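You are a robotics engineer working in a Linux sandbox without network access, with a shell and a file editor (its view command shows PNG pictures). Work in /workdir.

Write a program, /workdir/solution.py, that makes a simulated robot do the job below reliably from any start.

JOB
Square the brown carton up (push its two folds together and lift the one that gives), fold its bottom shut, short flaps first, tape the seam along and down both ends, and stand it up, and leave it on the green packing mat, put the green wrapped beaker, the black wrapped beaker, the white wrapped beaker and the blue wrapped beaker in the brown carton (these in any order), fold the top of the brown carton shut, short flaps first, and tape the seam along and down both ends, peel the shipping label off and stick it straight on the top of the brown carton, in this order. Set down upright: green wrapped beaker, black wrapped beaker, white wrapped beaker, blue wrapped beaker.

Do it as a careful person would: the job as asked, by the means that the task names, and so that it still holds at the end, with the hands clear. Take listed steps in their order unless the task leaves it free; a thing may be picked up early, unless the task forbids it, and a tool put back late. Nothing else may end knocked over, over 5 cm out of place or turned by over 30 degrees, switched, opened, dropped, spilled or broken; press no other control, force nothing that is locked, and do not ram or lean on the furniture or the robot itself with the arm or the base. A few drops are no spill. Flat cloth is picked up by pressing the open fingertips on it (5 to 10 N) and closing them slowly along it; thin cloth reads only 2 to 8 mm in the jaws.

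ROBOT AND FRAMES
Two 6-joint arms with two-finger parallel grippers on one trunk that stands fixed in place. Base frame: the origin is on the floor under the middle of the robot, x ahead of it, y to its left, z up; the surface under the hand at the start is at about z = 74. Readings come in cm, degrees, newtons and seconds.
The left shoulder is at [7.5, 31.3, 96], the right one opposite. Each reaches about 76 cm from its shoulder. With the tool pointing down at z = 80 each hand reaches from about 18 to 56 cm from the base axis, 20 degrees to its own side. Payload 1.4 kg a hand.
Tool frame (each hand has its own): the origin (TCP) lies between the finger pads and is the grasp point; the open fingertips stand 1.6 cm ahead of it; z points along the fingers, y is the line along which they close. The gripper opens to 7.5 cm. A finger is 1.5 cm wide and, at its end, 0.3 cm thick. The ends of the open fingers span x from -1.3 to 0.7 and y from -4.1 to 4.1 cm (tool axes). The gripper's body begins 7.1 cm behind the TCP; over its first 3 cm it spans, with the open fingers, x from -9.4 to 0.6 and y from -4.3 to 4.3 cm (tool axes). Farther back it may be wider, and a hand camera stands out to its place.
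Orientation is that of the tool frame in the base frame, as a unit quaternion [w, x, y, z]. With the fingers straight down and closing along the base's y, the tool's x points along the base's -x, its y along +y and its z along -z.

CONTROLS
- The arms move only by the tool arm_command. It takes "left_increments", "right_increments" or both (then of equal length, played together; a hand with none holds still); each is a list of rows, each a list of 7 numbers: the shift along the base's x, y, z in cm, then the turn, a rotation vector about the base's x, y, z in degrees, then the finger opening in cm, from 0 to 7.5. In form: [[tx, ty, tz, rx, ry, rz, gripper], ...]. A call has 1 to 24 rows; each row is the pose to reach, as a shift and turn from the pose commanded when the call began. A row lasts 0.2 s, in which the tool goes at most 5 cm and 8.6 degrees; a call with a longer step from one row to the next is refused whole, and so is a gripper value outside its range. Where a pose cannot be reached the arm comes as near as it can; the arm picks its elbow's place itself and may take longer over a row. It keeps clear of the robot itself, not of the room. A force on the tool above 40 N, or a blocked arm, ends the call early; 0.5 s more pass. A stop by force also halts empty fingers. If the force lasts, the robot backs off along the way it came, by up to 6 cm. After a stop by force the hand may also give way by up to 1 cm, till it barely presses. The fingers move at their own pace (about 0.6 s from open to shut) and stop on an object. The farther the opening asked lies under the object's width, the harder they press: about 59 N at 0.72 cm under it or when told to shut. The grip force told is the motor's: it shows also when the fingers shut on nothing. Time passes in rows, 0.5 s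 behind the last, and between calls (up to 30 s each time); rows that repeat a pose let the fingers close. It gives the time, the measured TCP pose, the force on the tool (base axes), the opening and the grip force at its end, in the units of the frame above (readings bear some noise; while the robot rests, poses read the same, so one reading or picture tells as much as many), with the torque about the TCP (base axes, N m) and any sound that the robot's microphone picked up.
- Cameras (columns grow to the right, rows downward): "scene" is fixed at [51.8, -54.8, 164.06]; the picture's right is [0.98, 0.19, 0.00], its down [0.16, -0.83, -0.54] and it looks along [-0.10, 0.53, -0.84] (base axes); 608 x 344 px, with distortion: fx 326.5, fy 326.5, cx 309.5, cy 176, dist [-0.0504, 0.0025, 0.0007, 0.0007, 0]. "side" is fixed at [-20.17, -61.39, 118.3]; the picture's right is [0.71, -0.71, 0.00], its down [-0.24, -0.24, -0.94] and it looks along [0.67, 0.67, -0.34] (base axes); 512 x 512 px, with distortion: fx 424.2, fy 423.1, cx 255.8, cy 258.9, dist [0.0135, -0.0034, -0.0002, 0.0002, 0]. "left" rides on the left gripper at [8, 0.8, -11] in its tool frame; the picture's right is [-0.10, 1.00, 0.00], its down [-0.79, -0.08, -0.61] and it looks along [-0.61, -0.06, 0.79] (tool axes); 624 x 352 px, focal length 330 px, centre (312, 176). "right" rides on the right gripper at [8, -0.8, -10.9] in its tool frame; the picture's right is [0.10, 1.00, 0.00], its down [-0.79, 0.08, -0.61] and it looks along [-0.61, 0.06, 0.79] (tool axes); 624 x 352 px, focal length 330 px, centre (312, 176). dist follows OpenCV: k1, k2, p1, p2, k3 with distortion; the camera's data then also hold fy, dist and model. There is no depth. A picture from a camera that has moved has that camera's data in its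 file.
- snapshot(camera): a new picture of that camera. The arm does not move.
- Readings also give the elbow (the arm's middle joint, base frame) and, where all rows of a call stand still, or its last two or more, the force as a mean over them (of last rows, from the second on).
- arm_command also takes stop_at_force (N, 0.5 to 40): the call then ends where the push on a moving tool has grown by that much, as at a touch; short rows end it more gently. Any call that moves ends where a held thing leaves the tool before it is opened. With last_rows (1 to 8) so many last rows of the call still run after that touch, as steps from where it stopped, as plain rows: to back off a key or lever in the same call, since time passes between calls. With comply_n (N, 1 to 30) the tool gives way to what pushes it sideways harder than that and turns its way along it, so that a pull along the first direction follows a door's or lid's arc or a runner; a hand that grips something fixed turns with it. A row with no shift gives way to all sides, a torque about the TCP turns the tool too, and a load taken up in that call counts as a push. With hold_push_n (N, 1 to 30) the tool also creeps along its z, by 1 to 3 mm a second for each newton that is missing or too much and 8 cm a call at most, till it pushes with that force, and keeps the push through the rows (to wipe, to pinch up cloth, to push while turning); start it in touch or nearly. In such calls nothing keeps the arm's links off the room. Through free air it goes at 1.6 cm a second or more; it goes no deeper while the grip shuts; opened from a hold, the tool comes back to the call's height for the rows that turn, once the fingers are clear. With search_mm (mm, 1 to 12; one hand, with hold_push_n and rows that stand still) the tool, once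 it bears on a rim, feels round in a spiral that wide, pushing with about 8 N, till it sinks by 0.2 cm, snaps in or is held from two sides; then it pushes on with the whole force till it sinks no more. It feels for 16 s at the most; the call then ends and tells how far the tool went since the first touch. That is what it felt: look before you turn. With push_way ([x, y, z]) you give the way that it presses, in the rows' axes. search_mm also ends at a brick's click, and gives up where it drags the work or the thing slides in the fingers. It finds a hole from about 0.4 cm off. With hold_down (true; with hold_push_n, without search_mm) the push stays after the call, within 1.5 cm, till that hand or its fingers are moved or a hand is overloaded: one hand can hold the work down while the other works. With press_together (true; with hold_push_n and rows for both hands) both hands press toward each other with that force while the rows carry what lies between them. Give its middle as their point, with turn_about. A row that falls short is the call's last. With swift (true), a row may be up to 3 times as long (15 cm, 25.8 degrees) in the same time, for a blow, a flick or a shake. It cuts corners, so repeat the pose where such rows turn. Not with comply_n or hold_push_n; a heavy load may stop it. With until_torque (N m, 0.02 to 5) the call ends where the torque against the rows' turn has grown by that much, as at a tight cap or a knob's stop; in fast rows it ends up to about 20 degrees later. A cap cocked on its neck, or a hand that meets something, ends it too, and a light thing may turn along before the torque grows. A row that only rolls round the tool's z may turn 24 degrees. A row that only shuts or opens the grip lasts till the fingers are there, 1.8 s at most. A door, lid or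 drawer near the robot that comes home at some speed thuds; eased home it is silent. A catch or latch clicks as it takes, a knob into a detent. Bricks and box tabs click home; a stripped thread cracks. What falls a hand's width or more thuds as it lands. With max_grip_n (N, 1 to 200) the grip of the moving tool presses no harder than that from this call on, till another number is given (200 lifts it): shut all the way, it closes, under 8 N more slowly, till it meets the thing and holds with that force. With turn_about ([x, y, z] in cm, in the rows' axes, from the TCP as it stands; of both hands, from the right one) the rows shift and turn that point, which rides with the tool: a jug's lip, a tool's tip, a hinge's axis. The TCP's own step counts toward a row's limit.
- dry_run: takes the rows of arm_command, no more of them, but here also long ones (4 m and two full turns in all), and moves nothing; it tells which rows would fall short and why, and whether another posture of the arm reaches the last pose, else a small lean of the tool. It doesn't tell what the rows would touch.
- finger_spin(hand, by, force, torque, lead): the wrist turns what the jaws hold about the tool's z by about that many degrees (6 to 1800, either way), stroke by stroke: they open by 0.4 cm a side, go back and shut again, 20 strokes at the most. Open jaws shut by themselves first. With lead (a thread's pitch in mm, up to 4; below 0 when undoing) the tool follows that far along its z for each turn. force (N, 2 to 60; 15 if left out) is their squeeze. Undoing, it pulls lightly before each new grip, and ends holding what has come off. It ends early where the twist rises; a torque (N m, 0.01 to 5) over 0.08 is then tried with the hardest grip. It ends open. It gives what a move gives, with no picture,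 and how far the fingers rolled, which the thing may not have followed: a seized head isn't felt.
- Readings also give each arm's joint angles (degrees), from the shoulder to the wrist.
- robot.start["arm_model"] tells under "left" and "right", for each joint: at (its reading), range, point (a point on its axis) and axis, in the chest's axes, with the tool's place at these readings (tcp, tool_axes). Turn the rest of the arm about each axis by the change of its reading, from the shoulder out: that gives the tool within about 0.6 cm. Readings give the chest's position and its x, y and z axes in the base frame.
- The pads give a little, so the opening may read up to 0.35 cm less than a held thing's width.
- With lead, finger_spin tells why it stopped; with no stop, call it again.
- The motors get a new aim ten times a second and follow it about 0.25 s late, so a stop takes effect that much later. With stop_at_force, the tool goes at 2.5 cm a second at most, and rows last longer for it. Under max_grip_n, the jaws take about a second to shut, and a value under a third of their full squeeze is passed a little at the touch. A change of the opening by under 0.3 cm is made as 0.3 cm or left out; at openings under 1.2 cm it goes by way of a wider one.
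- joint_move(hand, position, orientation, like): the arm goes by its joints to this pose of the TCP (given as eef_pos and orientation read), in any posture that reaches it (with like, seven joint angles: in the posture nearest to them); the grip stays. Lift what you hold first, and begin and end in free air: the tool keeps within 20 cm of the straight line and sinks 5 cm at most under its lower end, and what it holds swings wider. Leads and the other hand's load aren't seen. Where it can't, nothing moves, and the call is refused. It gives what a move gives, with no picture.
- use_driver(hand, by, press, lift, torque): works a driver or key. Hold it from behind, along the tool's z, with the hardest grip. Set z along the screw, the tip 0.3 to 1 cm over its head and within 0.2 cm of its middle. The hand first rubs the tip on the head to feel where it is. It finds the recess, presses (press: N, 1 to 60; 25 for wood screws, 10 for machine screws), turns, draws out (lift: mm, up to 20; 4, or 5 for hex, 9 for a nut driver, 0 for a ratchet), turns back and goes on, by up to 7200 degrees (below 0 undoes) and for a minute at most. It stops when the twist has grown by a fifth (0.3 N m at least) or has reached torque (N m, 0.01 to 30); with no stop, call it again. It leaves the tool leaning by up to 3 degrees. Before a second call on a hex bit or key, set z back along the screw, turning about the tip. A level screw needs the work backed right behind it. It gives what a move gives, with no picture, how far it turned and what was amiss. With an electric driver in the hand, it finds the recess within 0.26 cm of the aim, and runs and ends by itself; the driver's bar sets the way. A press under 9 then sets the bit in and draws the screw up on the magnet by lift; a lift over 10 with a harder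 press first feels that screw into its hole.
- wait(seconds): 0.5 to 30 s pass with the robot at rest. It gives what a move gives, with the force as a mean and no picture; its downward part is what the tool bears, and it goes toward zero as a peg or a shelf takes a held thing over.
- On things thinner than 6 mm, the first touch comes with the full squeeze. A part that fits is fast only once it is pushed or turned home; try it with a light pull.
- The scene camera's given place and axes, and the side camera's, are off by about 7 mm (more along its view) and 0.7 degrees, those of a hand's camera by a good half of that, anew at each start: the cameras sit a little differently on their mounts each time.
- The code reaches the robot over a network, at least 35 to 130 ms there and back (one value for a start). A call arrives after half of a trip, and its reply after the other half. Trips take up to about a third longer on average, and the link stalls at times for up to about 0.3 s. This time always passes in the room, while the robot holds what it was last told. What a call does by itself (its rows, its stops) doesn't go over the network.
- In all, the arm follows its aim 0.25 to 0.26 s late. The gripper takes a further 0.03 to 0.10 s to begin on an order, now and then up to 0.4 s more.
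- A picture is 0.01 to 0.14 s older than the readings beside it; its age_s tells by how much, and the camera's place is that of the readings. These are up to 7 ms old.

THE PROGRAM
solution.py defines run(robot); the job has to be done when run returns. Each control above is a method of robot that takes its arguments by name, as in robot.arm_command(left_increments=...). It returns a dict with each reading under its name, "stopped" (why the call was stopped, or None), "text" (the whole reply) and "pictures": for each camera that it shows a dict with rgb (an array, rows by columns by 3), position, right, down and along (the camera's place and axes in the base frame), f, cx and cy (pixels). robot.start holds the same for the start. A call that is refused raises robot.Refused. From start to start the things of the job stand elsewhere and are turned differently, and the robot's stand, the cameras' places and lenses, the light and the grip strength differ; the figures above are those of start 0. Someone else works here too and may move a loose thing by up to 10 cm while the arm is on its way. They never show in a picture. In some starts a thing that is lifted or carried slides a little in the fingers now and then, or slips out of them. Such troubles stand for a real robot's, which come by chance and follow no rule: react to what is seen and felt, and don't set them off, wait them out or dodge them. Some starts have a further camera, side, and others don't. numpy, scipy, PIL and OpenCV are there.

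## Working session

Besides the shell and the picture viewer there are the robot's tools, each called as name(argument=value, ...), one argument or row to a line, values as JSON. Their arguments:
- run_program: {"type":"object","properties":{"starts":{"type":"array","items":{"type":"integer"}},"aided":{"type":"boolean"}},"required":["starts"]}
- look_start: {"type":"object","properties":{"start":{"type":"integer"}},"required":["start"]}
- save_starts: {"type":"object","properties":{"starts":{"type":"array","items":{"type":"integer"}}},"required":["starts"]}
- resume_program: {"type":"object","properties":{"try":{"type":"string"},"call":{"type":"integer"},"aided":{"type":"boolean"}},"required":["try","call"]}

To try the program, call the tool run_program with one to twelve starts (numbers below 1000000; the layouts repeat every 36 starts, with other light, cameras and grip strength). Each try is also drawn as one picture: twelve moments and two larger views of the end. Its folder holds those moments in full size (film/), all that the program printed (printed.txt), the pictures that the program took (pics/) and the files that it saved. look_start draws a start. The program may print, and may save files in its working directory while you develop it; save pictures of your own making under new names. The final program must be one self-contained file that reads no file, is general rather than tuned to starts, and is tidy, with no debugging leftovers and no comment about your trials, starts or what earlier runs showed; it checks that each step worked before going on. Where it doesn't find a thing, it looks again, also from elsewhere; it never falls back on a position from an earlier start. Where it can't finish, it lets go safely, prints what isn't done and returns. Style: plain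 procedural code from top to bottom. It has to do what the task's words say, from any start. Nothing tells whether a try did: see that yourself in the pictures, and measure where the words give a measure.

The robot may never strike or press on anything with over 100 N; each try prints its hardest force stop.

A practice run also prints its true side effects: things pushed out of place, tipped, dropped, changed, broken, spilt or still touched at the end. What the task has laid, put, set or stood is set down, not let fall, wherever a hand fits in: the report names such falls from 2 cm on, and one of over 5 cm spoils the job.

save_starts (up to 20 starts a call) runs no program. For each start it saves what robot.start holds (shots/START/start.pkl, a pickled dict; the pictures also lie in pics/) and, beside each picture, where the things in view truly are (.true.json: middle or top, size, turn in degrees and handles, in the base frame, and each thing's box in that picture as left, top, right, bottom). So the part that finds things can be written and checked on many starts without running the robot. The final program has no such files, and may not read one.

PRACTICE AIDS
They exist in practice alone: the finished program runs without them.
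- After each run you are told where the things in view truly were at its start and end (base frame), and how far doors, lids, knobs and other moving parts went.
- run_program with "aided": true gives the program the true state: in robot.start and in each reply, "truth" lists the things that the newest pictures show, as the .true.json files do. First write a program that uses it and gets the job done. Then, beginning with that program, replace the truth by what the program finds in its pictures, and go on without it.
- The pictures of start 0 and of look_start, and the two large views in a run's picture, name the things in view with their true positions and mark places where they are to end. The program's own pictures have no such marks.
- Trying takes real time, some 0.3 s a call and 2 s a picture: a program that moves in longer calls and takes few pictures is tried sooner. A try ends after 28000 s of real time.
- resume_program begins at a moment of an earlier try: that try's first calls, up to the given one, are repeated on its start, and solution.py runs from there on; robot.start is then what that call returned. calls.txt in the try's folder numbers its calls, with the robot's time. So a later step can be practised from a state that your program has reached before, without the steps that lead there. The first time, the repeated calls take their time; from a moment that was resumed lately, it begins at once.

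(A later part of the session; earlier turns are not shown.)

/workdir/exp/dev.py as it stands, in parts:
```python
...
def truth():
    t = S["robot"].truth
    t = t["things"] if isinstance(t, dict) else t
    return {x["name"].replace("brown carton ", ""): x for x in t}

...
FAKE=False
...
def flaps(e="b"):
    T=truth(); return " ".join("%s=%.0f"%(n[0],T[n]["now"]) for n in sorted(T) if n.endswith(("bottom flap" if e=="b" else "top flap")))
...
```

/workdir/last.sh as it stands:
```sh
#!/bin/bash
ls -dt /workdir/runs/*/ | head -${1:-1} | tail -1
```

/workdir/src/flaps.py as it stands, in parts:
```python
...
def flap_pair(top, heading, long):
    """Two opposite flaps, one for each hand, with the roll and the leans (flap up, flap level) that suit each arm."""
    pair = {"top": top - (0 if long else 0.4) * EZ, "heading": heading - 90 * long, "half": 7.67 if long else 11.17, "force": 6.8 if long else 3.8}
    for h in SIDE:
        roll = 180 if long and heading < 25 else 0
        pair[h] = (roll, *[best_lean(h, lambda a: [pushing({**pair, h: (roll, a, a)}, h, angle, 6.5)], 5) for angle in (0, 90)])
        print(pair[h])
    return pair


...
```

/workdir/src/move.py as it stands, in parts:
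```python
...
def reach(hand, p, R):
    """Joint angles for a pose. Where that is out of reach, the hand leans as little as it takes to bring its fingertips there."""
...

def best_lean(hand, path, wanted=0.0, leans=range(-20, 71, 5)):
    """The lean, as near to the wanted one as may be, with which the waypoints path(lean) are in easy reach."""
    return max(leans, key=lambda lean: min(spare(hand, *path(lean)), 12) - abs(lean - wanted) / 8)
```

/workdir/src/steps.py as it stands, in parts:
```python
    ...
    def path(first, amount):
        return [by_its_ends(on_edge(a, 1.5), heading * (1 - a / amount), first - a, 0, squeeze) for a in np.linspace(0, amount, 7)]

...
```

```bash
cd /workdir && cat exp/dev.py exp/e16.py exp/e18.py exp/e20.py; cat mk.py p.sh
```

```text
# ---- dev helpers
import pickle, base64, zlib
class Counter:
    def __init__(self, robot, n): self.r = robot; self.n = n; self.start = robot.start; self.Refused = robot.Refused; self.truth = robot.start.get("truth", []); self.log = []
    def __getattr__(self, name):
        f = getattr(self.r, name)
        def call(**kw):
            out = f(**kw); self.n += 1
            if "truth" in out: self.truth = out["truth"]
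            if name in ("arm_command","wait") and not out.get("stopped") and "left_ft_torque" in out:
                self.log.append({h:(S["sent"][h].copy(),S["drag"][h].copy(),np.delete(np.array(out[h+"_joint angles"],float),2),np.append(out[h+"_ft_force"],out[h+"_ft_torque"])) for h in SIDE})
            extra = [l for l in out["text"].split("\n") if not l.startswith(("time", "left_", "right_", "chest", "taken", "stops so far", "left joints", "right joints"))]
            if extra: print("   #%d" % self.n, " / ".join(extra).replace("hand out of reach, approached as far as the arm can","SHORT")[:200])
            return out
        return call

def dev_begin(robot):
    if STATE:
        S.update(pickle.loads(zlib.decompress(base64.b64decode(STATE))))
        S["robot"] = Counter(robot, S.pop("calls"))
        if "left_eef_pos" in robot.start: S["now"] = robot.start
        if "sent" not in S:
            S["sent"]=dict(S["aim"]);S["goal"]=dict(S["aim"]);S["push"]={h:np.zeros(6) for h in SIDE};S["drag"]={h:np.zeros(6) for h in SIDE}
        return True
    begin(Counter(robot, 0))
    return False

def save(tag):
    d = {k: v for k, v in S.items() if k != "robot"}
    d["now"] = {k: v for k, v in S["now"].items() if k != "pictures"}
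    d["calls"] = S["robot"].n
    pickle.dump(d, open("state_%s.pkl" % tag, "wb"))
    print("SAVED", tag, "call", d["calls"])

def truth():
    t = S["robot"].truth
    t = t["things"] if isinstance(t, dict) else t
    return {x["name"].replace("brown carton ", ""): x for x in t}

def gauge():
    M = np.array(truth()["green packing mat"]["top"])[:2]
    d = np.append(M - S["mat"][:2], 0)
    for h in SIDE: S["shift"][h] = S["shift"][h] + d
    S["fixed"] = {k: (a + d, b) for k, (a, b) in S["fixed"].items()}
    S["mat"][:2] = M

def rep(tag=""):
    T = truth()
    try: c, R, th = true_box(); c = "c%s u%s w%s" % (c.round(1), R[:, 0].round(2), R[:, 2].round(2))
    except Exception: c = "?"
    print("  T", tag, "t=%.0f" % S["now"]["time"], c, " ".join("%s=%.0f" % ("".join(w[0] for w in n.split()[:2]), x["now"]) for n, x in sorted(T.items()) if "now" in x))

def st(tag="", hands=SIDE):
    f = lambda v: "[" + " ".join("%.1f" % x for x in v) + "]"
    print("  S", tag, " | ".join("%s p%s e%s F%s w%.1f" % (h[0], f(pose(h)[0]), f(pose(h)[0] - aim(h)[0]), f(S["now"][h + "_ft_force"]), width(h)) for h in hands))

def shot(*cams):
    for c in cams or ("scene", "side"):
        if c in S["robot"].start["pictures"] or c in ("scene", "left", "right") or S.get("has_side"):
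            look(c)

def quiet():
    pickle.dump(S["robot"].log,open("log.pkl","wb")); print(" " * 2500)
def rw():
    T=truth(); return T["right wall"]["now"] if "right wall" in T else T["left wall"]["now"] if "left wall" in T else 180-T["back wall"]["now"]
def true_box():
    """centre, [u,v,w] with w toward the bottom flaps, wall angle"""
    T=truth(); th=rw(); a=np.radians(th); d=vec(np.cos(a),np.sin(a),0); n=vec(np.sin(a),-np.cos(a),0)
    mid={"front":-7.5*d-0.175*EY,"back":7.5*d+0.175*EY,"right":11*EX+0.175*n,"left":-11*EX-0.175*n}
    A=[];B=[]
    for k,m in mid.items():
        x=T.get("brown carton" if k=="front" else k+" wall")
        if x: A.append(m);B.append(x["centre"])
        for e,sg in (("bottom",1),("top",-1)):
            x=T.get("%s %s flap"%(k,e))
            if x: A.append(m+sg*EZ*(5.1 if k in("front","back") else 4.7));B.append(x["pivot"])
    A=np.array(A);B=np.array(B,float)
    R=Rot.align_vectors(B-B.mean(0),A-A.mean(0))[0].as_matrix()
    return B.mean(0)-R@A.mean(0),R,th
VIEWS=[]
_look=look
def look(camera):
    v=_look(camera); VIEWS.append((v,S["robot"].n,S["robot"].truth)); return v
def dump():
    keep=("name","f","mid","dist","at","axes","on_tool","q","width","tool")
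    pickle.dump({"views":[({k:v[k] for k in keep if k in v},n,t) for v,n,t in VIEWS],"S":{k:v for k,v in S.items() if k not in("robot","now")}},open("views.pkl","wb"))
FAKE=False
def box(c,yaw=-88):
    if FAKE: return vec(*c),rot(EZ,yaw)@EX
    c,B,th=true_box(); u=unit(B[:,0]*vec(1,1,0)); return c,u*np.sign(-u[1])
def top_of(c0=(43,-6,86.8),h0=18):
    if FAKE: return vec(*c0)+5.1*EZ,h0
    c,u=box(c0); return c+5.1*EZ,heading_of(u)
def flaps(e="b"):
    T=truth(); return " ".join("%s=%.0f"%(n[0],T[n]["now"]) for n in sorted(T) if n.endswith(("bottom flap" if e=="b" else "top flap")))
def rp(tag,e="b",hands=SIDE):
    c,B,th=true_box(); u=unit(B[:,0]*vec(1,1,0)); u*=np.sign(-u[1]); up=B[:,2]*np.sign(B[2,2])
    f = lambda v: "[" + " ".join("%.1f" % x for x in v) + "]"
    print(" ",tag,"c",f(c),"h%.0f tilt%.0f th%.0f"%(heading_of(u),np.degrees(np.arccos(min(1,up[2]))),th),flaps(e),"|"," ".join("%s e%s F%s"%(h[0],f(pose(h)[0]-aim(h)[0]),f(S["now"][h+"_ft_force"])) for h in hands))
def flap_at(name,p):
    """radius and stand-off of a point on a flap"""
    x=truth()[name]; piv=np.array(x["pivot"]); d=np.array(x["centre"])-piv
    c,B,th=true_box(); ax=B[:,0] if name.startswith(("front","back")) else B[:,1]
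    d=unit(d-ax*(d@ax)); n=np.cross(ax,d); n*=np.sign(n@(piv-c))
    return "r%.1f o%.1f"%((p-piv)@d,(p-piv)@n)
def true_gun(c=(50.5,-42.4,76.9),yaw=5):
    g=None if FAKE else truth().get("red tape gun")
    if g: c,yaw=g["centre"],g["yaw"]
    return vec(*c),rot(EZ,yaw)
def others():
    for n,x in truth().items():
        if "tape" in n: print("    ",{k:v for k,v in x.items() if k not in("box","size")})
def gun_tools(c0=(41,-8,86.8),h0=15):
    rev=gun_grip(-5.0,20,True)
    top,h=top_of(c0,h0); way=rot(EZ,h)@EY; top=top+0.17*EZ; side=np.cross(way,EZ)
    def w(u,z,a,fu=0,fz=0): return holding(upright_gun(top+u*way+z*EZ,way,a),rev,1,fu*way+fz*EZ)
    def tell(tag,see=True):
        c,A=held_gun(rev); d=c+A@ROLLER-top
        print(tag,"u%.1f s%.1f z%.1f a%.0f"%(d@way,d@side,d[2],np.degrees(np.arctan2(-A[:,0]@way,-A[2,0]))),"F %.1f %.1f %.1f"%tuple(np.array([way,side,EZ])@S["now"]["right_ft_force"]),end=" ")
        if not FAKE:
            if see: look("scene")
            rp("",hands=())
    return top,h,way,w,tell
def watch(hand,cam,tgt,low=84):
    best=None
    for roll in range(-180,180,10):
        p,R=view_pose(cam,tgt,rot(tgt-cam,roll)@EZ); q,room=solve(hand,p,R)
        z=min((p+R@vec(*x))[2] for x in ((0,0,1.6),(-9.4,0,-7),(9,0,-11)))
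        sc=min(room,12)+min(z-low,0)*10-np.abs(q-joints(hand)).max()/50
        if best is None or sc>best[0]: best=(sc,p,R)
    if best[0]<3: print("poor view",best[0])
    swing(**{hand:best[1:]},grips={hand:7.5})
def run(robot):
    dev_begin(robot)
    look("scene")
    top,h=top_of((43.3,-5.9,86.8),0)
    def say(tag,names):
        if not FAKE: print(*[flap_at(n+" bottom flap",tip(k,vec(0,0,1.6))) for n,k in zip(names,SIDE)],end=""); rp(tag,hands=())
    for tag in fold_short_flaps(top,h,(135,135)): say(tag,("left","right"))
    look("scene"); save("shorts")
    c,u=box((43.3,-5.9,86.8),-90)
    shift_carton(c,heading_of(u),vec(43,-9,86.8),45); look("scene")
    if not FAKE: rp("yawed")
    save("yawed")
    top,h=top_of((43,-9,86.8),45)
    for tag in fold_long_flaps(top,h): say(tag,("back","front"))
    look("scene"); look("left"); save("held")
    quiet()
def run(robot):
    dev_begin(robot)
    look("scene")
    gun=true_gun()
    nat,rev=gun_grip(-5.5,12,False),gun_grip(-5.0,20,True)
    A=rot(EZ,55); goal=(vec(43,-48,76.9)-A@nat[0],A)
    turn_gun(gun,goal,nat); look("scene"); look("right"); others(); print(goal[0])
    gun=true_gun(goal[0],55)
    take_gun(gun,rev); st("grip",["right"])
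    go("right",holding(lifted(gun,2),rev),holding(lifted(gun,12),rev),step=1.5,rest=3); look("scene"); look("right"); others(); st("lift",["right"]); print(held_gun(rev)[0])
    top,h=top_of((41,-8,86.8),15); way=rot(EZ,h)@EY
    w=holding(upright_gun(top-20*way-3*EZ,way,0),rev)
    play({"right":[(reach("right",*w[:2]),w[2],0)]}); go("right",w,rest=3)
    look("scene"); look("right"); look("left"); look("side"); others(); st("up"); print(held_gun(rev)[0],joints("right"))
    save("gun")
    quiet()
def run(robot):
    dev_begin(robot)
    look("scene")
    top,h,way,w,tell=gun_tools()
    go("left",straddling(top-0.17*EZ,h,90,0,20))
    go("right",w(-15,-5.5,0),w(-12.55,-5.5,0),w(-12.55,-5.5,0,4,0),w(-12.55,-2.2,0,4,1),w(-12.55,-1.8,0,1,1),step=0.6); tell("wall",0)
    go("right",w(-12.4,0,0,0.5,1),w(-12,1.5,0,0.5,1),step=0.6); tell("corner",0)
    go("right",w(-10.3,1.6,2,1,0),step=0.6); tell("above",0)
    go("right",w(-10.3,1.2,2,0.5,-1),w(-10.3,1.2,2,0.5,-6),step=0.6); tell("pressed")
    go("right",w(-1,1.2,8,0.7,-7),step=0.8); tell("half"); look("left")
    go("left",straddling(top-0.17*EZ,h,90,0,0),straddling(top-0.17*EZ,h,90,2,0),straddling(top-0.17*EZ,h,90,4,0,-22),step=1.5); tell("free"); look("left")
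    go("left",moved("left",14*way)); save("half")
    go("right",w(9.5,1.2,40,0.5,-7),w(10,1.2,42,0.5,-3),step=0.8,turn=3); tell("end"); save("end")
    go("right",w(10.5,1.2,42,0.3,-1),w(11.5,1.2,42,0.5,-0.3),w(12.6,0.5,42,0.5,-0.3),step=0.5); tell("out")
    go("right",w(12.7,-0.5,42,0.3,-1),w(12.55,-1.5,42,0,-1),step=0.5); tell("over")
    go("right",w(12.55,-5.5,42,-0.5,-1),step=0.6); tell("down"); look("side"); save("down")
    for a in (32,22,12):
        go("right",w(12.55+(42-a)*0.035,-5.5,a,-0.5,-0.5),step=0.6,turn=3); tell("a%d"%a); look("side")
    go("right",w(16,-7,12,0,0),step=1); tell("off"); look("side");look("left")
    others()
    quiet()
import sys,base64,zlib,pickle,glob,py_compile
# mk.py exp_file [run_dir tag]
mods=open('/workdir/src/ORDER').read().split()
src=''.join(open(f'/workdir/src/{m}.py').read() for m in mods)
state=''
if len(sys.argv)>2:
    d=glob.glob(f'/workdir/runs/{sys.argv[2]}*')[0]
    raw=open(f'{d}/state_{sys.argv[3]}.pkl','rb').read()
    state=base64.b64encode(zlib.compress(raw)).decode();print('resume',d.split('/')[-1],'call',pickle.loads(raw)['calls'])
src+=f'\nSTATE = "{state}"\n'+open('/workdir/exp/dev.py').read()+'\n'+open(sys.argv[1]).read()
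open('/workdir/solution.py','w').write(src);py_compile.compile('/workdir/solution.py',doraise=True)
#!/bin/bash
grep -v '^ *$' $(/workdir/last.sh)/printed.txt | cut -c1-${1:-330}
```

resume_program(
  try="033_start1",
  call=78,
  aided=true,
)

```text
start 1: the program crashed; ended at 186 s after 5 calls; force stops 0; side effects: carton left bottom is still touched; carton right bottom is still touched; picture: runs/062_start1/film.png
truly, at the start (base frame, cm): brown carton middle [45.6, -1.2, 74.4], turned -87.0 degrees; green packing mat top [42.5, -5.0, 74.2], turned -90.0 degrees; green wrapped beaker middle [39.5, 22.9, 77.6], turned 113.0 degrees; brown carton inside top [41.1, -1.4, 82.0], turned -87.0 degrees; black wrapped beaker middle [30.7, 34.4, 77.6], turned -84.0 degrees; white wrapped beaker middle [49.7, 40.9, 77.6], turned -169.0 degrees; blue wrapped beaker middle [38.9, 33.4, 77.6], turned 131.0 degrees; shipping label middle [60.2, 26.6, 81.5], turned -99.0 degrees; brown carton left bottom flap middle [37.0, 2.0, 75.0], turned to 0.0 degrees (shut 90.0, open 0.0); brown carton front bottom flap middle [36.7, -1.6, 74.4], turned to 0.0 degrees (shut 90.0, open 0.0); brown carton left wall middle [45.4, 2.3, 75.0], turned to 2.0 degrees (shut 90.0, open 0.0); brown carton back bottom flap middle [37.4, -16.5, 75.3], turned to 0.0 degrees (shut 90.0, open 0.0); brown carton back wall middle [46.3, -16.1, 75.3], turned to 178.0 degrees (shut 90.0, open 0.0); brown carton left top flap middle [53.9, 2.7, 75.0], turned to 0.0 degrees (shut 90.0, open 0.0); brown carton front top flap middle [54.5, -0.8, 74.4], turned to 0.0 degrees (shut 90.0, open 0.0); brown carton right wall middle [46.5, -19.7, 74.6], turned to 2.0 degrees (shut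 90.0, open 0.0)
truly, at the end (base frame, cm): brown carton middle [35.7, -5.7, 86.8], turned -91.0 degrees; green packing mat top [42.5, -5.0, 74.2], turned -90.0 degrees; green wrapped beaker middle [39.5, 22.9, 77.6], turned 113.0 degrees; brown carton inside top [43.3, -5.9, 91.3], turned -91.0 degrees; black wrapped beaker middle [30.7, 34.4, 77.6], turned -84.0 degrees; white wrapped beaker middle [49.7, 40.9, 77.6], turned -169.0 degrees; blue wrapped beaker middle [38.9, 33.4, 77.6], turned 131.0 degrees; shipping label middle [60.2, 26.6, 81.5], turned -99.0 degrees; brown carton left bottom flap middle [43.6, 5.0, 95.3], turned to 5.4 degrees (shut 90.0, open 0.0); brown carton right bottom flap middle [43.1, -16.1, 95.2], turned to 12.9 degrees (shut 90.0, open 0.0); brown carton left wall middle [43.6, 5.4, 86.8], turned to 90.3 degrees (shut 90.0, open 0.0); brown carton right wall middle [43.1, -17.0, 86.8], turned to 90.3 degrees (shut 90.0, open 0.0); brown carton front bottom flap middle [35.7, -5.7, 95.7], turned to 0.1 degrees (shut 90.0, open 0.0); brown carton back bottom flap middle [51.0, -6.0, 95.7], turned to -0.0 degrees (shut 90.0, open 0.0); brown carton back wall middle [51.0, -6.0, 86.8], turned to 89.7 degrees (shut 90.0, open 0.0); brown carton left top flap middle [43.6, 5.4, 78.4], turned to -0.0 degrees (shut 90.0, open 0.0)
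truly, parts that move: brown carton left bottom flap turns from 90 (shut) to 0 (open) degrees: 0 at the start, 0 to 5.4 on the way, 5.4 at the end; brown carton front bottom flap turns from 90 (shut) to 0 (open) degrees: 0 at the start, 0 to 0.1 on the way, 0.1 at the end; brown carton left wall turns from 90 (shut) to 0 (open) degrees: 2 at the start, 2 to 135 on the way, 90.3 at the end; brown carton back bottom flap turns from 90 (shut) to 0 (open) degrees: 0 at the start, 0 to 0 on the way, -0 at the end; brown carton back wall turns from 90 (shut) to 0 (open) degrees: 178 at the start, 45 to 178 on the way, 89.7 at the end; brown carton left top flap turns from 90 (shut) to 0 (open) degrees: 0 at the start, 0 to 0 on the way, -0 at the end; brown carton front top flap turns from 90 (shut) to 0 (open) degrees: 0 at the start, 0 to 1.4 on the way, 1.4 at the end; brown carton right wall turns from 90 (shut) to 0 (open) degrees: 2 at the start, 2 to 135 on the way, 90.3 at the end
(0, 5, 5)
(0, 10, 5)
Traceback (most recent call last):
  File "solution.py", line 1017, in run
    for tag in fold_short_flaps(top,h,(135,135)): say(tag,("left","right"))
                                                  ~~~^^^^^^^^^^^^^^^^^^^^^^
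  File "solution.py", line 1016, in say
    if not FAKE: print(*[flap_at(n+" bottom flap",tip(k,vec(0,0,1.6))) for n,k in zip(names,SIDE)],end=""); rp(tag,hands=())
                         ~~~~~~~^^^^^^^^^^^^^^^^^^^^^^^^^^^^^^^^^^^^^^
  File "solution.py", line 979, in flap_at
    x=truth()[name]; piv=np.array(x["pivot"]); d=np.array(x["centre"])-piv
      ~~~~~~~^^^^^^
KeyError: 'right bottom flap'
```

```bash
cd /workdir && ./p.sh
```

```text
(0, 5, 5)
(0, 10, 5)
Traceback (most recent call last):
  File "solution.py", line 1017, in run
    for tag in fold_short_flaps(top,h,(135,135)): say(tag,("left","right"))
                                                  ~~~^^^^^^^^^^^^^^^^^^^^^^
  File "solution.py", line 1016, in say
    if not FAKE: print(*[flap_at(n+" bottom flap",tip(k,vec(0,0,1.6))) for n,k in zip(names,SIDE)],end=""); rp(tag,hands=())
                         ~~~~~~~^^^^^^^^^^^^^^^^^^^^^^^^^^^^^^^^^^^^^^
  File "solution.py", line 979, in flap_at
    x=truth()[name]; piv=np.array(x["pivot"]); d=np.array(x["centre"])-piv
      ~~~~~~~^^^^^^
KeyError: 'right bottom flap'
```

```bash
cd /workdir && python3 - <<'E'
s=open('exp/dev.py').read()
s=s.replace('''    x=truth()[name]; piv=np.array(x["pivot"])''','''    if name not in truth(): return "?"
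    x=truth()[name]; piv=np.array(x["pivot"])''')
open('exp/dev.py','w').write(s)
E
python3 mk.py exp/e16.py 033 stood && python3 fake.py | tail -3
```

```text
resume 033_start1 call 78
(0, 45, 30)
(0, 5, 5)
fake ok
```

resume_program(
  try="033_start1",
  call=78,
  aided=true,
)

```text
start 1: the program ran to its end; ended at 347 s after 75 calls; force stops 0; side effects: carton back is still touched; picture: runs/063_start1/film.png
truly, at the start (base frame, cm): brown carton middle [45.6, -1.2, 74.4], turned -87.0 degrees; green packing mat top [42.5, -5.0, 74.2], turned -90.0 degrees; green wrapped beaker middle [39.5, 22.9, 77.6], turned 113.0 degrees; brown carton inside top [41.1, -1.4, 82.0], turned -87.0 degrees; black wrapped beaker middle [30.7, 34.4, 77.6], turned -84.0 degrees; white wrapped beaker middle [49.7, 40.9, 77.6], turned -169.0 degrees; blue wrapped beaker middle [38.9, 33.4, 77.6], turned 131.0 degrees; shipping label middle [60.2, 26.6, 81.5], turned -99.0 degrees; brown carton left bottom flap middle [37.0, 2.0, 75.0], turned to 0.0 degrees (shut 90.0, open 0.0); brown carton front bottom flap middle [36.7, -1.6, 74.4], turned to 0.0 degrees (shut 90.0, open 0.0); brown carton left wall middle [45.4, 2.3, 75.0], turned to 2.0 degrees (shut 90.0, open 0.0); brown carton back bottom flap middle [37.4, -16.5, 75.3], turned to 0.0 degrees (shut 90.0, open 0.0); brown carton back wall middle [46.3, -16.1, 75.3], turned to 178.0 degrees (shut 90.0, open 0.0); brown carton left top flap middle [53.9, 2.7, 75.0], turned to 0.0 degrees (shut 90.0, open 0.0); brown carton front top flap middle [54.5, -0.8, 74.4], turned to 0.0 degrees (shut 90.0, open 0.0); brown carton right wall middle [46.5, -19.7, 74.6], turned to 2.0 degrees (shut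 90.0, open 0.0)
truly, at the end (base frame, cm): brown carton middle [31.7, -20.7, 85.6], turned -33.0 degrees; green packing mat top [42.5, -5.0, 74.2], turned -90.0 degrees; green wrapped beaker middle [39.5, 22.9, 77.6], turned 113.0 degrees; brown carton inside top [34.8, -16.0, 92.5], turned -33.0 degrees; black wrapped beaker middle [30.7, 34.4, 77.6], turned -84.0 degrees; white wrapped beaker middle [49.7, 40.9, 77.6], turned -169.0 degrees; blue wrapped beaker middle [38.9, 33.4, 77.6], turned 131.0 degrees; shipping label middle [60.2, 26.6, 81.5], turned -99.0 degrees; brown carton back top flap middle [40.9, -6.1, 82.6], turned to 3.6 degrees (shut 90.0, open 0.0); brown carton back wall middle [39.3, -8.5, 91.0], turned to 88.6 degrees (shut 90.0, open 0.0); brown carton front bottom flap middle [30.1, -23.3, 94.0], turned to 0.8 degrees (shut 90.0, open 0.0); brown carton left top flap middle [27.8, -6.0, 80.4], turned to -0.0 degrees (shut 90.0, open 0.0); brown carton left wall middle [26.2, -8.4, 88.3], turned to 91.4 degrees (shut 90.0, open 0.0); brown carton right bottom flap middle [40.9, -21.1, 94.7], turned to 55.1 degrees (shut 90.0, open 0.0); brown carton back bottom flap middle [37.6, -11.1, 99.3], turned to 1.5 degrees (shut 90.0, open 0.0); brown carton left bottom flap middle [27.5, -12.1, 94.8], turned to 54.1 degrees (shut 90.0, open 0.0)
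truly, parts that move: brown carton left bottom flap turns from 90 (shut) to 0 (open) degrees: 0 at the start, 0 to 92.2 on the way, 54.1 at the end; brown carton front bottom flap turns from 90 (shut) to 0 (open) degrees: 0 at the start, 0 to 4.6 on the way, 0.8 at the end; brown carton left wall turns from 90 (shut) to 0 (open) degrees: 2 at the start, 2 to 91.5 on the way, 91.4 at the end; brown carton back bottom flap turns from 90 (shut) to 0 (open) degrees: 0 at the start, 0 to 5.9 on the way, 1.5 at the end; brown carton back wall turns from 90 (shut) to 0 (open) degrees: 178 at the start, 88.5 to 178 on the way, 88.6 at the end; brown carton left top flap turns from 90 (shut) to 0 (open) degrees: 0 at the start, 0 to 0 on the way, -0 at the end; brown carton front top flap turns from 90 (shut) to 0 (open) degrees: 0 at the start, -9.3 to 18.1 on the way, 8.9 at the end; brown carton right wall turns from 90 (shut) to 0 (open) degrees: 2 at the start, 2 to 91.5 on the way, 91.5 at the end
```

```bash
cd /workdir && ./p.sh
```

```text
(0, 5, 5)
(0, 10, 5)
r2.8 o0.1 r5.9 o0.2  a12 f3.8 s12.9 c [43.4 -5.8 86.8] h-1 tilt0 th90 b=-0 f=0 l=6 r=13 | 
r2.8 o0.1 r5.8 o0.1  a21 f3.9 s19.8 c [43.4 -5.8 86.8] h-1 tilt0 th90 b=-0 f=0 l=6 r=20 | 
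r2.8 o0.1 r5.8 o0.1  a28 f4.3 s26.5 c [43.4 -5.8 86.8] h-1 tilt0 th90 b=-0 f=0 l=6 r=26 | 
r2.7 o0.1 r5.8 o-0.0  a35 f4.3 s32.9 c [43.4 -5.8 86.8] h-1 tilt0 th90 b=-0 f=0 l=6 r=32 | 
r2.8 o0.1 r5.7 o0.0  a41 f4.4 s39.9 c [43.4 -5.8 86.8] h-1 tilt0 th90 b=-0 f=0 l=6 r=38 | 
r2.8 o0.1 r5.8 o-0.1  a48 f4.3 s48.7 c [43.4 -5.8 86.8] h-1 tilt0 th90 b=-0 f=0 l=5 r=46 | 
r2.8 o0.2 r5.8 o-0.2  a57 f4.1 s54.5 c [43.4 -5.8 86.8] h-1 tilt0 th90 b=-0 f=0 l=5 r=52 | 
r5.7 o0.0 r2.8 o-0.0  a12 f3.8 s15.3 c [43.3 -5.9 86.8] h-1 tilt0 th89 b=-0 f=0 l=12 r=35 | 
r5.6 o0.1 r2.8 o-0.0  a24 f3.7 s22.7 c [43.4 -5.9 86.8] h-1 tilt0 th90 b=-0 f=0 l=20 r=35 | 
r5.7 o0.1 r2.8 o-0.0  a31 f4.0 s31.0 c [43.4 -5.9 86.8] h-1 tilt0 th90 b=-0 f=0 l=28 r=35 | 
r5.7 o0.1 r2.8 o-0.0  a39 f3.9 s37.9 c [43.4 -5.9 86.8] h-1 tilt0 th90 b=-0 f=0 l=35 r=35 | 
r5.6 o0.2 r2.8 o-0.0  a46 f3.9 s45.4 c [43.4 -5.9 86.8] h-1 tilt0 th89 b=-0 f=0 l=43 r=35 | 
r5.6 o-0.0 r2.8 o0.1  a54 f3.8 s52.5 c [43.4 -5.9 86.8] h-1 tilt0 th89 b=-0 f=0 l=50 r=34 | 
r4.5 o-0.1 r4.6 o-0.2  both c [46.1 -5.9 86.7] h-1 tilt2 th89 b=6 f=0 l=91 r=93 | 
r10.7 o7.4 r10.9 o6.9  free c [44.9 -6.2 86.8] h-1 tilt0 th87 b=0 f=0 l=54 r=56 | 
SAVED shorts call 101
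{'left': 15, 'right': 60}
  yawed c [43.3 -8.6 86.8] h44 tilt0 th87 b=-0 f=0 l=54 r=56 | l e[-0.1 0.0 -0.2] F[-0.5 -1.0 -0.6] r e[0.1 0.2 0.3] F[0.9 -1.6 0.1]
SAVED yawed call 107
(0, 45, 30)
(0, 5, 5)
r2.4 o0.1 r5.7 o-0.2  a12 f6.8 s3.7 c [43.6 -8.7 87.0] h44 tilt2 th90 b=4 f=4 l=54 r=56 | 
r2.4 o0.1 r5.8 o-0.2  a12 f7.7 s3.1 c [43.6 -8.7 87.0] h44 tilt2 th90 b=4 f=4 l=54 r=56 | 
r2.4 o0.0 r5.7 o-0.1  a12 f8.8 s2.9 c [43.7 -8.6 87.0] h44 tilt2 th90 b=4 f=4 l=54 r=56 | 
r2.4 o-0.0 r5.7 o-0.2  a12 f9.8 s2.6 c [43.7 -8.6 87.0] h44 tilt2 th90 b=4 f=5 l=54 r=56 | 
r2.4 o-0.1 r5.8 o-0.3  a12 f10.9 s3.1 c [43.7 -8.6 87.0] h44 tilt2 th90 b=4 f=5 l=54 r=56 | 
r2.4 o-0.2 r5.8 o-0.3  a12 f11.9 s2.6 c [43.7 -8.6 87.0] h44 tilt2 th90 b=4 f=5 l=54 r=56 | 
r2.4 o-0.2 r5.8 o-0.2  a12 f12.0 s2.5 c [43.7 -8.6 87.0] h44 tilt2 th90 b=4 f=5 l=54 r=56 | 
r2.4 o-0.2 r5.8 o-0.2  a12 f12.0 s2.5 c [43.7 -8.6 87.0] h44 tilt2 th90 b=4 f=5 l=55 r=56 | 
r2.3 o-0.3 r5.8 o-0.1  a12 f12.0 s2.6 c [43.7 -8.6 87.0] h44 tilt2 th90 b=4 f=5 l=55 r=56 | 
r2.3 o-0.3 r5.8 o-0.1  a12 f12.0 s2.6 c [43.7 -8.6 87.0] h44 tilt2 th90 b=4 f=5 l=55 r=56 | 
r2.3 o-0.3 r5.8 o-0.1  a12 f12.0 s2.6 c [43.7 -8.6 87.0] h44 tilt2 th90 b=4 f=5 l=55 r=56 | 
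r2.3 o-0.3 r5.8 o-0.1  a12 f12.0 s2.6 c [43.7 -8.6 87.0] h44 tilt2 th90 b=4 f=5 l=55 r=56 | 
r2.3 o-0.3 r5.8 o-0.1  a12 f12.0 s2.6 c [43.7 -8.6 87.0] h44 tilt2 th90 b=4 f=5 l=55 r=56 | 
r2.3 o-0.3 r5.8 o-0.1  a12 f12.0 s2.6 c [43.7 -8.6 87.0] h44 tilt2 th90 b=4 f=5 l=55 r=56 | 
r2.3 o-0.3 r5.8 o-0.1  a12 f12.0 s2.6 c [43.7 -8.6 87.0] h44 tilt2 th90 b=4 f=5 l=55 r=56 | 
r2.3 o-0.3 r5.8 o-0.1  a12 f12.0 s2.6 c [43.7 -8.6 87.0] h44 tilt2 th90 b=4 f=5 l=55 r=56 | 
r2.5 o0.5 r-1.2 o0.0  end c [45.2 -7.3 86.7] h43 tilt1 th90 b=4 f=4 l=54 r=56 | 
r4.9 o0.3 r-0.8 o-0.1  a12 f6.8 s5.5 c [42.8 -7.5 87.3] h42 tilt4 th90 b=4 f=1 l=54 r=55 | 
r5.0 o0.2 r-0.7 o-0.2  a14 f7.6 s5.8 c [42.8 -7.5 87.4] h42 tilt4 th90 b=4 f=1 l=54 r=55 | 
r5.0 o0.2 r-0.7 o-0.2  a14 f8.6 s6.1 c [42.8 -7.5 87.5] h42 tilt5 th90 b=4 f=1 l=54 r=55 | 
r4.9 o0.2 r-0.7 o-0.2  a15 f9.5 s5.5 c [42.7 -7.5 87.4] h42 tilt5 th90 b=4 f=1 l=54 r=55 | 
r4.9 o0.1 r-0.7 o-0.2  a14 f10.6 s5.1 c [42.7 -7.5 87.4] h42 tilt4 th90 b=4 f=1 l=54 r=55 | 
r4.9 o-0.1 r-0.6 o-0.3  a14 f11.7 s5.7 c [42.7 -7.5 87.4] h42 tilt4 th90 b=4 f=1 l=54 r=55 | 
r4.9 o0.1 r-0.7 o-0.2  a14 f12.0 s4.6 c [42.7 -7.5 87.3] h42 tilt4 th90 b=4 f=1 l=54 r=55 | 
r4.9 o-0.0 r-0.7 o-0.3  a13 f12.0 s4.7 c [42.7 -7.5 87.3] h42 tilt4 th90 b=4 f=1 l=54 r=55 | 
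r5.0 o-0.1 r-0.7 o-0.3  a13 f12.0 s5.5 c [42.7 -7.5 87.3] h42 tilt4 th90 b=4 f=1 l=54 r=55 | 
r4.9 o-0.1 r-0.7 o-0.3  a14 f12.0 s5.2 c [42.7 -7.6 87.3] h42 tilt3 th90 b=4 f=1 l=54 r=55 | 
r5.0 o-0.0 r-0.7 o-0.3  a14 f12.0 s5.1 c [42.7 -7.6 87.3] h42 tilt3 th90 b=4 f=1 l=54 r=55 | 
r4.9 o0.0 r-0.7 o-0.3  a14 f12.0 s4.3 c [42.7 -7.6 87.3] h42 tilt3 th90 b=4 f=1 l=54 r=55 | 
r5.0 o-0.1 r-0.7 o-0.3  a13 f12.0 s5.3 c [42.7 -7.5 87.3] h42 tilt4 th90 b=4 f=1 l=54 r=55 | 
r4.9 o0.1 r-0.7 o-0.3  a14 f12.0 s5.0 c [42.7 -7.5 87.4] h42 tilt4 th90 b=4 f=1 l=54 r=55 | 
r4.9 o0.1 r-0.7 o-0.2  a13 f12.0 s4.8 c [42.7 -7.5 87.4] h42 tilt4 th90 b=4 f=1 l=54 r=55 | 
r4.9 o0.1 r-0.7 o-0.2  a13 f12.0 s4.5 c [42.7 -7.5 87.4] h42 tilt4 th90 b=4 f=1 l=54 r=55 | 
r-0.1 o0.2 r-1.9 o-0.1  end c [41.3 -8.7 86.7] h42 tilt1 th90 b=4 f=1 l=54 r=55 | 
r7.3 o1.1 r4.2 o1.3  free c [41.8 -8.9 87.4] h45 tilt5 th87 b=0 f=0 l=54 r=55 | 
r3.4 o4.3 r13.1 o-3.0  above c [37.0 -13.9 88.3] h50 tilt19 th88 b=2 f=1 l=54 r=55 | 
r-11.4 o2.9 r12.7 o-4.3  held c [35.5 -14.6 88.3] h57 tilt20 th92 b=2 f=1 l=54 r=55 | 
SAVED held call 153
```

View /workdir/runs/063_start1/film.png

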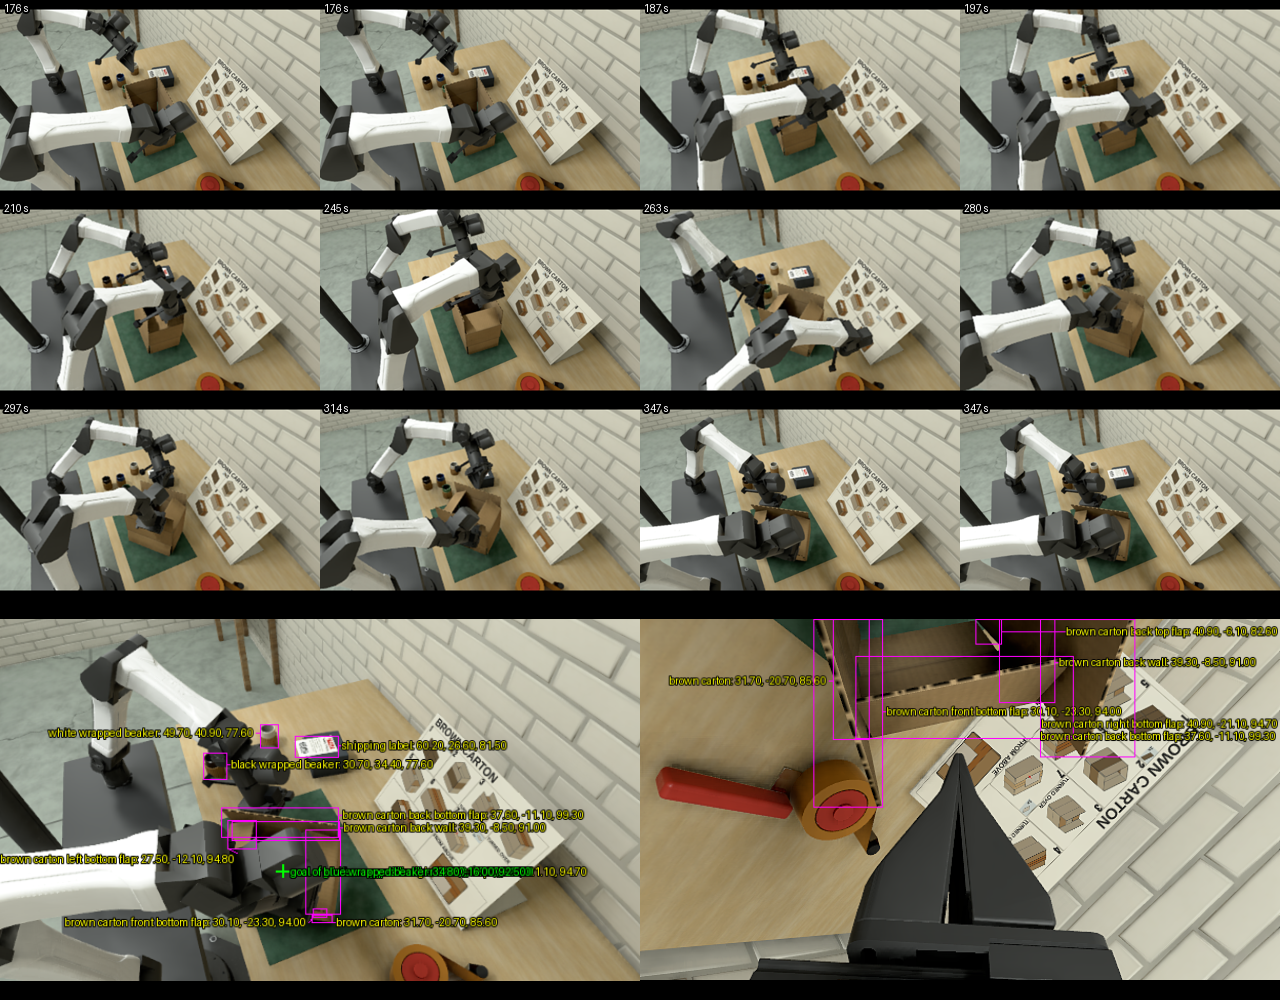

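```bash
cd /workdir && cat tmp/flaps_h18.py; grep -v '^ *$' runs/045_start1/printed.txt | cut -c1-200 | tail -12
```

```text
# ---------------------------------------------------------------- moving the carton and folding its flaps

def shift_carton(middle, heading, goal, goal_heading, lift=0.8, squeeze=6.0):
    """Takes the carton between both hands by its end walls and sets it down at another place and heading."""
    lean = 32
    swing(**by_its_ends(middle + 14 * EZ, heading, 40, 5), grips={"left": 0, "right": 0})
    together(by_its_ends(middle + 5 * EZ, heading, lean, 4), by_its_ends(middle, heading, lean, 2.5))
    together(by_its_ends(middle, heading, lean), by_its_ends(middle, heading, lean, 0, squeeze),
             *[by_its_ends(middle + (goal - middle) * t + lift * EZ, heading + (goal_heading - heading) * t, lean, 0, squeeze) for t in np.linspace(0, 1, 4)],
             by_its_ends(goal, goal_heading, lean, 0, squeeze, 1.0), by_its_ends(goal, goal_heading, lean), by_its_ends(goal, goal_heading, lean, 2.5), step=1, turn=3)
    together(by_its_ends(goal + 5 * EZ, goal_heading, lean, 4), by_its_ends(goal + 14 * EZ, goal_heading, 40, 5))


def across(heading, forward_lean, side_lean):
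    """Axes of the left tool with the fingers closing across the seam and the camera on the left."""
    return hand_axes(heading, forward_lean, -side_lean) @ rot(EZ, 90)


def on_flap(top, heading, long, hand, angle, radius):
    """A point on the outside of the flap that a hand folds, and the way into it.

    The left hand has the left short flap and the near long one, the right hand the other two."""
    out, a = rot(EZ, heading) @ (-EX if long else EY) * SIDE[hand], np.radians(angle)
    hinge = top + 7.67 * out if long else top + 11.17 * out - 0.4 * EZ
    normal = out * np.cos(a) + EZ * np.sin(a)
    return hinge + radius * (EZ * np.cos(a) - out * np.sin(a)) + 0.2 * normal, -normal


def pushing(top, heading, long, hand, angle, radius=6.0, force=0.0, gap=0.0):
    """The waypoint with a hand's shut fingertips on its flap. The right hand hooks the far flap by its edge until that leans over."""
    p, into = on_flap(top, heading, long, hand, angle, radius)
    if not long:
        return tip_at(p - gap * into, hand_axes(heading, 18, -SIDE[hand] * (35 - angle / 8)), force * into)
    if hand == "left":
        return tip_at(p - gap * into, across(heading, 32 - angle / 4, 48), force * into, vec(0.5, 0.2, 1.6))
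    lean = np.interp(angle, (0, 35, 52, 90), (36, 30, 23, 14)) if radius > 3 else 22
    hook = max(angle, lean + 3.5)
    p = p - (gap + (7.5 - radius) * np.tan(np.radians(hook - angle))) * into + (hook > angle) * 0.9 * rot(EZ, heading) @ EY
    return tip_at(p, hand_axes(heading, lean, 20 + angle / 9), force * on_flap(top, heading, long, hand, hook, radius)[1], vec(0.5, 0, 1.6))


def raised(pair, by):
    return {h: (w[0] + by * EZ, w[1]) for h, w in pair.items()}


def bracing(top, heading, long, hand, angle, force):
    """The waypoint for a hand that takes up a level push: low on its flap, or on the wall below it when angle is None."""
    if angle is None:
        p, into = on_flap(top, heading, long, hand, 0, -1.2)
        return tip_at(p, pushing(top, heading, long, hand, 0)[1], force * into, vec(0.5, 0.2, 1.6))
    return pushing(top, heading, long, hand, angle + force, 2.5, force / np.cos(np.radians(angle + force)))


def fold_flap(top, heading, long, hand, first, last, brace):
    """Folds one flap from an angle to another, while the other hand braces the carton from the opposite side.

    The arms are softer than the crease, so it goes in short steps, each with the force that the last one showed to be needed."""
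    other = "left" if hand == "right" else "right"
    inward = on_flap(top, heading, long, hand, 0, 0)[1]

    def both(angle, force):
        return {hand: pushing(top, heading, long, hand, angle, 5.7, force),
                other: bracing(top, heading, long, other, brace, force * max(0, np.cos(np.radians(angle))))}

    def leaning(point):
        d = point - on_flap(top, heading, long, hand, 0, 0)[0]
        return np.degrees(np.arctan2(d @ inward, d[2]))

    angle, force = first + 12.0, 6.6 if long else 3.8
    together(both(first, 0), both(first + 6, force / 2), step=0.8)
    for _ in range(16):
        pair = both(angle, force)
        together(pair, step=0.8)
        push = pair[hand][2][:3]
        give = 0.03 * push + ((pose(other)[0] - aim(other)[0]) @ inward + 0.04 * push @ inward) * inward
        ahead = leaning(tip(hand) - give) - leaning(aim(hand)[0] + aim(hand)[1] @ TIP)
        yield "a%d f%.1f s%.1f" % (angle, force, angle + ahead)
        if angle + ahead > min(last - 8, 72) or FAKE:
            break
        force = np.clip(force - 0.09 * np.clip(ahead, -10, 15) + (0.2 if angle < 25 else -0.2), 2.5, 12)
        angle = np.clip(angle + ahead + 9, 12, last)
    if last > 80:
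        together(*[both(a, force + 1) for a in np.linspace(82, last, 2 + (last > 100))], step=0.8)
        yield "end"


def fold_long_flaps(top, heading):
    """Folds the long flaps shut and leaves the left hand holding them."""
    def both(left, right, gap=0.0):
        return {"left": pushing(top, heading, True, "left", *left, gap=gap), "right": pushing(top, heading, True, "right", *right, gap=gap)}

    swing(**raised(both((0, 6), (0, 6), 2.5), 5.5), grips={"left": 0, "right": 0})
    together(both((0, 2.5), (0, 6), 2.5))
    yield from fold_flap(top, heading, True, "right", 0, 52, 0)
    together(both((0, 2.5), (28, 6)), both((0, 6), (26, 2.5), 0.5), step=1.2)
    yield from fold_flap(top, heading, True, "left", 0, 90, 27)
    pause(5)
    together(both((70, 5.7), (27, 2.5)), both((45, 5.7), (27, 4)), both((25, 5), (27, 5.7)), both((-10, 2), (27, 5.7), 1), step=1.5)
    yield from fold_flap(top, heading, True, "right", 30, 90, None)
    go("left", pushing(top, heading, True, "left", -30, 3, gap=1), pushing(top, heading, True, "left", 10, 8, gap=1))
    go("left", straddling(top, heading, 45, 1.5, 0))
    yield "above"
    go("left", *[straddling(top, heading, a, 0, f) for a, f in ((50, 0), (60, 3), (75, 6), (90, 14))], step=0.8)
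    yield "both"
    go("right", moved("right", EZ), moved("right", rot(EZ, heading) @ vec(0, -8, 8)))
    yield "held"


def straddling(top, heading, angle, gap=0.0, force=12.0, right=-5.0):
    """The waypoint for the left hand with a fingertip on each long flap."""
    a = np.radians(angle)
    half = min(3.6, 7.67 - 5.3 * np.sin(a))
    p = top + right * rot(EZ, heading) @ -EY + ((7.67 - half) / np.tan(a) + 0.2 / np.sin(a) + gap) * EZ
    return tip_at(p, across(heading, 0, 25), -force * EZ, vec(-1.0, 0, 1.6), 2 * half)
r6.0 o0.3 r2.7 o0.1  second c [41.3 -7.5 86.8] h19 tilt0 th86 b=-2 f=-2 l=52 r=34 | legs f=1 l=-0 r=-0 | l e[-0.2 0.1 0.0] F[-1.8 4.2 3.0] r e[-0.2 0.3 -0.1] F[1.4 -1.7 0.1]
r5.4 o-0.4 r5.7 o0.1  both c [41.5 -7.5 86.8] h19 tilt0 th87 b=-2 f=-1 l=146 r=138 | legs f=1 l=-0 r=-0 | l e[-0.1 0.8 -0.4] F[1.7 -3.6 5.8] r e[0.1 -0.4 -0.5] F[-0.1 2.4 2.6]
r3.1 o10.4 r3.8 o9.9  free c [41.5 -7.5 86.8] h19 tilt0 th87 b=-2 f=-1 l=88 r=85 | legs f=1 l=-0 r=-0 | l e[0.1 -0.0 -0.2] F[-0.2 -0.4 -2.1] r e[0.0 0.1 -0.4] F[1.2 0.5 -0.4]
SAVED shorts call 94
r3.4 o1.0 r8.1 o-5.4  first c [44.7 -7.3 87.0] h1 tilt2 th91 b=31 f=-0 l=88 r=85 | legs f=2 r=-0 | l e[2.0 0.4 1.0] F[-1.4 -0.3 1.7] r e[-1.4 -0.2 0.3] F[-0.4 1.2 5.1]
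r3.3 o0.5 r5.1 o-7.4  second c [46.7 -7.3 86.8] h1 tilt1 th91 b=30 f=13 l=88 r=84 | legs b=12 f=1 l=-0 | l e[1.3 1.2 -0.3] F[-3.8 0.7 5.6] r e[-2.5 -0.5 -1.5] F[0.1 0.0 -0.3]
r2.2 o0.2 r2.9 o-6.7  both c [45.6 -7.2 86.8] h1 tilt0 th90 b=25 f=34 l=88 r=85 | legs b=5 f=3 | l e[-0.2 0.0 1.8] F[-3.8 3.4 13.6] r e[2.0 -0.6 -0.6] F[5.8 0.5 2.9]
r9.1 o5.1 r12.7 o-2.5  free c [46.4 -7.7 86.8] h-4 tilt0 th90 b=25 f=18 l=88 r=85 | legs b=2 f=0 l=-0 | l e[0.2 0.0 -0.1] F[0.1 0.4 -1.2] r e[-0.1 -0.1 -0.3] F[2.9 -0.1 1.3]
SAVED longs call 102
  above c [47.1 -7.6 87.1] h-4 tilt2 th90 b=25 f=23 l=88 r=85 | legs f=0 l=-0 | l e[0.7 -1.1 1.1] F[-3.8 1.6 -1.0] r e[-0.4 -0.1 -0.9] F[-0.9 -0.6 -0.5]
  held c [48.7 -7.5 86.9] h-6 tilt0 th89 b=25 f=15 l=91 r=84 | legs b=2 f=-1 l=-0 | l e[-2.1 1.1 0.0] F[0.3 -1.3 18.4] r e[-0.4 -0.1 -0.9] F[0.4 -0.6 -0.4]
SAVED held call 107
```

```bash
cd /workdir && python3 - <<'E'
s=open('src/move.py').read()
s=s.replace('''def best_lean(hand, path, wanted=0.0, leans=range(-20, 71, 5)):
    """The lean, as near to the wanted one as may be, with which the waypoints path(lean) are in easy reach."""
    return max(leans, key=''','''def best_lean(hand, path, wanted=0, least=-20):
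    """The lean, as near to the wanted one as may be, with which the waypoints path(lean) are in easy reach."""
    return max(range(least, 71, 4), key=''')
open('src/move.py','w').write(s)
s=open('src/flaps.py').read()
s=s.replace('''h, angle, 6.5)], 5) for angle''','''h, angle, 6.5)], *((4, -20) if long else (18, 18))) for angle''')
open('src/flaps.py','w').write(s)
s=open('exp/e16.py').read()
s=s.replace('''        if not FAKE: print(*''','''        if not FAKE and not (tag[0]=="a" and tag[1]!="b" and names[0]=="left"): print(*''')
open('exp/e16.py','w').write(s)
E
python3 mk.py exp/e16.py 033 stood && python3 fake.py | tail -6
```

```text
resume 033_start1 call 78
(0, 18, 18)
(0, 18, 18)
{'left': 16, 'right': 60}
(0, 44, 28)
(0, 4, 4)
fake ok
```

resume_program(
  try="033_start1",
  call=78,
  aided=true,
)

```text
start 1: the program ran to its end; ended at 324 s after 60 calls; force stops 0; side effects: carton back bottom is still touched; carton front bottom is still touched; picture: runs/064_start1/film.png
truly, at the start (base frame, cm): brown carton middle [45.6, -1.2, 74.4], turned -87.0 degrees; green packing mat top [42.5, -5.0, 74.2], turned -90.0 degrees; green wrapped beaker middle [39.5, 22.9, 77.6], turned 113.0 degrees; brown carton inside top [41.1, -1.4, 82.0], turned -87.0 degrees; black wrapped beaker middle [30.7, 34.4, 77.6], turned -84.0 degrees; white wrapped beaker middle [49.7, 40.9, 77.6], turned -169.0 degrees; blue wrapped beaker middle [38.9, 33.4, 77.6], turned 131.0 degrees; shipping label middle [60.2, 26.6, 81.5], turned -99.0 degrees; brown carton left bottom flap middle [37.0, 2.0, 75.0], turned to 0.0 degrees (shut 90.0, open 0.0); brown carton front bottom flap middle [36.7, -1.6, 74.4], turned to 0.0 degrees (shut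 90.0, open 0.0); brown carton left wall middle [45.4, 2.3, 75.0], turned to 2.0 degrees (shut 90.0, open 0.0); brown carton back bottom flap middle [37.4, -16.5, 75.3], turned to 0.0 degrees (shut 90.0, open 0.0); brown carton back wall middle [46.3, -16.1, 75.3], turned to 178.0 degrees (shut 90.0, open 0.0); brown carton left top flap middle [53.9, 2.7, 75.0], turned to 0.0 degrees (shut 90.0, open 0.0); brown carton front top flap middle [54.5, -0.8, 74.4], turned to 0.0 degrees (shut 90.0, open 0.0); brown carton right wall middle [46.5, -19.7, 74.6], turned to 2.0 degrees (shut 90.0, open 0.0)
truly, at the end (base frame, cm): brown carton middle [37.2, -14.0, 87.2], turned -42.0 degrees; green wrapped beaker middle [39.5, 22.9, 77.6], turned 113.0 degrees; brown carton inside top [42.2, -8.2, 91.7], turned -42.0 degrees; black wrapped beaker middle [30.7, 34.4, 77.6], turned -84.0 degrees; white wrapped beaker middle [49.7, 40.9, 77.6], turned -169.0 degrees; blue wrapped beaker middle [38.9, 33.4, 77.6], turned 131.0 degrees; shipping label middle [60.2, 26.6, 81.5], turned -99.0 degrees; brown carton left bottom flap middle [36.9, -3.6, 91.6], turned to 89.8 degrees (shut 90.0, open 0.0); brown carton front bottom flap middle [39.6, -11.0, 92.3], turned to 90.1 degrees (shut 90.0, open 0.0); brown carton back bottom flap middle [45.3, -5.8, 92.3], turned to 89.8 degrees (shut 90.0, open 0.0); brown carton left wall middle [34.3, -1.0, 86.8], turned to 87.4 degrees (shut 90.0, open 0.0); brown carton back wall middle [48.0, -3.0, 87.2], turned to 92.6 degrees (shut 90.0, open 0.0); brown carton right bottom flap middle [48.1, -13.2, 92.2], turned to 89.8 degrees (shut 90.0, open 0.0); brown carton right wall middle [50.9, -16.0, 87.6], turned to 87.4 degrees (shut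 90.0, open 0.0); brown carton left top flap middle [34.5, -1.2, 78.3], turned to -0.0 degrees (shut 90.0, open 0.0); brown carton front top flap middle [37.5, -14.1, 78.3], turned to 1.4 degrees (shut 90.0, open 0.0)
truly, parts that move: brown carton left bottom flap turns from 90 (shut) to 0 (open) degrees: 0 at the start, 0 to 144.5 on the way, 89.8 at the end; brown carton front bottom flap turns from 90 (shut) to 0 (open) degrees: 0 at the start, 0 to 90.3 on the way, 90.1 at the end; brown carton left wall turns from 90 (shut) to 0 (open) degrees: 2 at the start, 2 to 91.5 on the way, 87.4 at the end; brown carton back bottom flap turns from 90 (shut) to 0 (open) degrees: 0 at the start, 0 to 90.3 on the way, 89.8 at the end; brown carton back wall turns from 90 (shut) to 0 (open) degrees: 178 at the start, 88.5 to 178 on the way, 92.6 at the end; brown carton left top flap turns from 90 (shut) to 0 (open) degrees: 0 at the start, 0 to 0 on the way, -0 at the end; brown carton front top flap turns from 90 (shut) to 0 (open) degrees: 0 at the start, -0.9 to 4.8 on the way, 1.4 at the end; brown carton right wall turns from 90 (shut) to 0 (open) degrees: 2 at the start, 2 to 91.5 on the way, 87.4 at the end
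```

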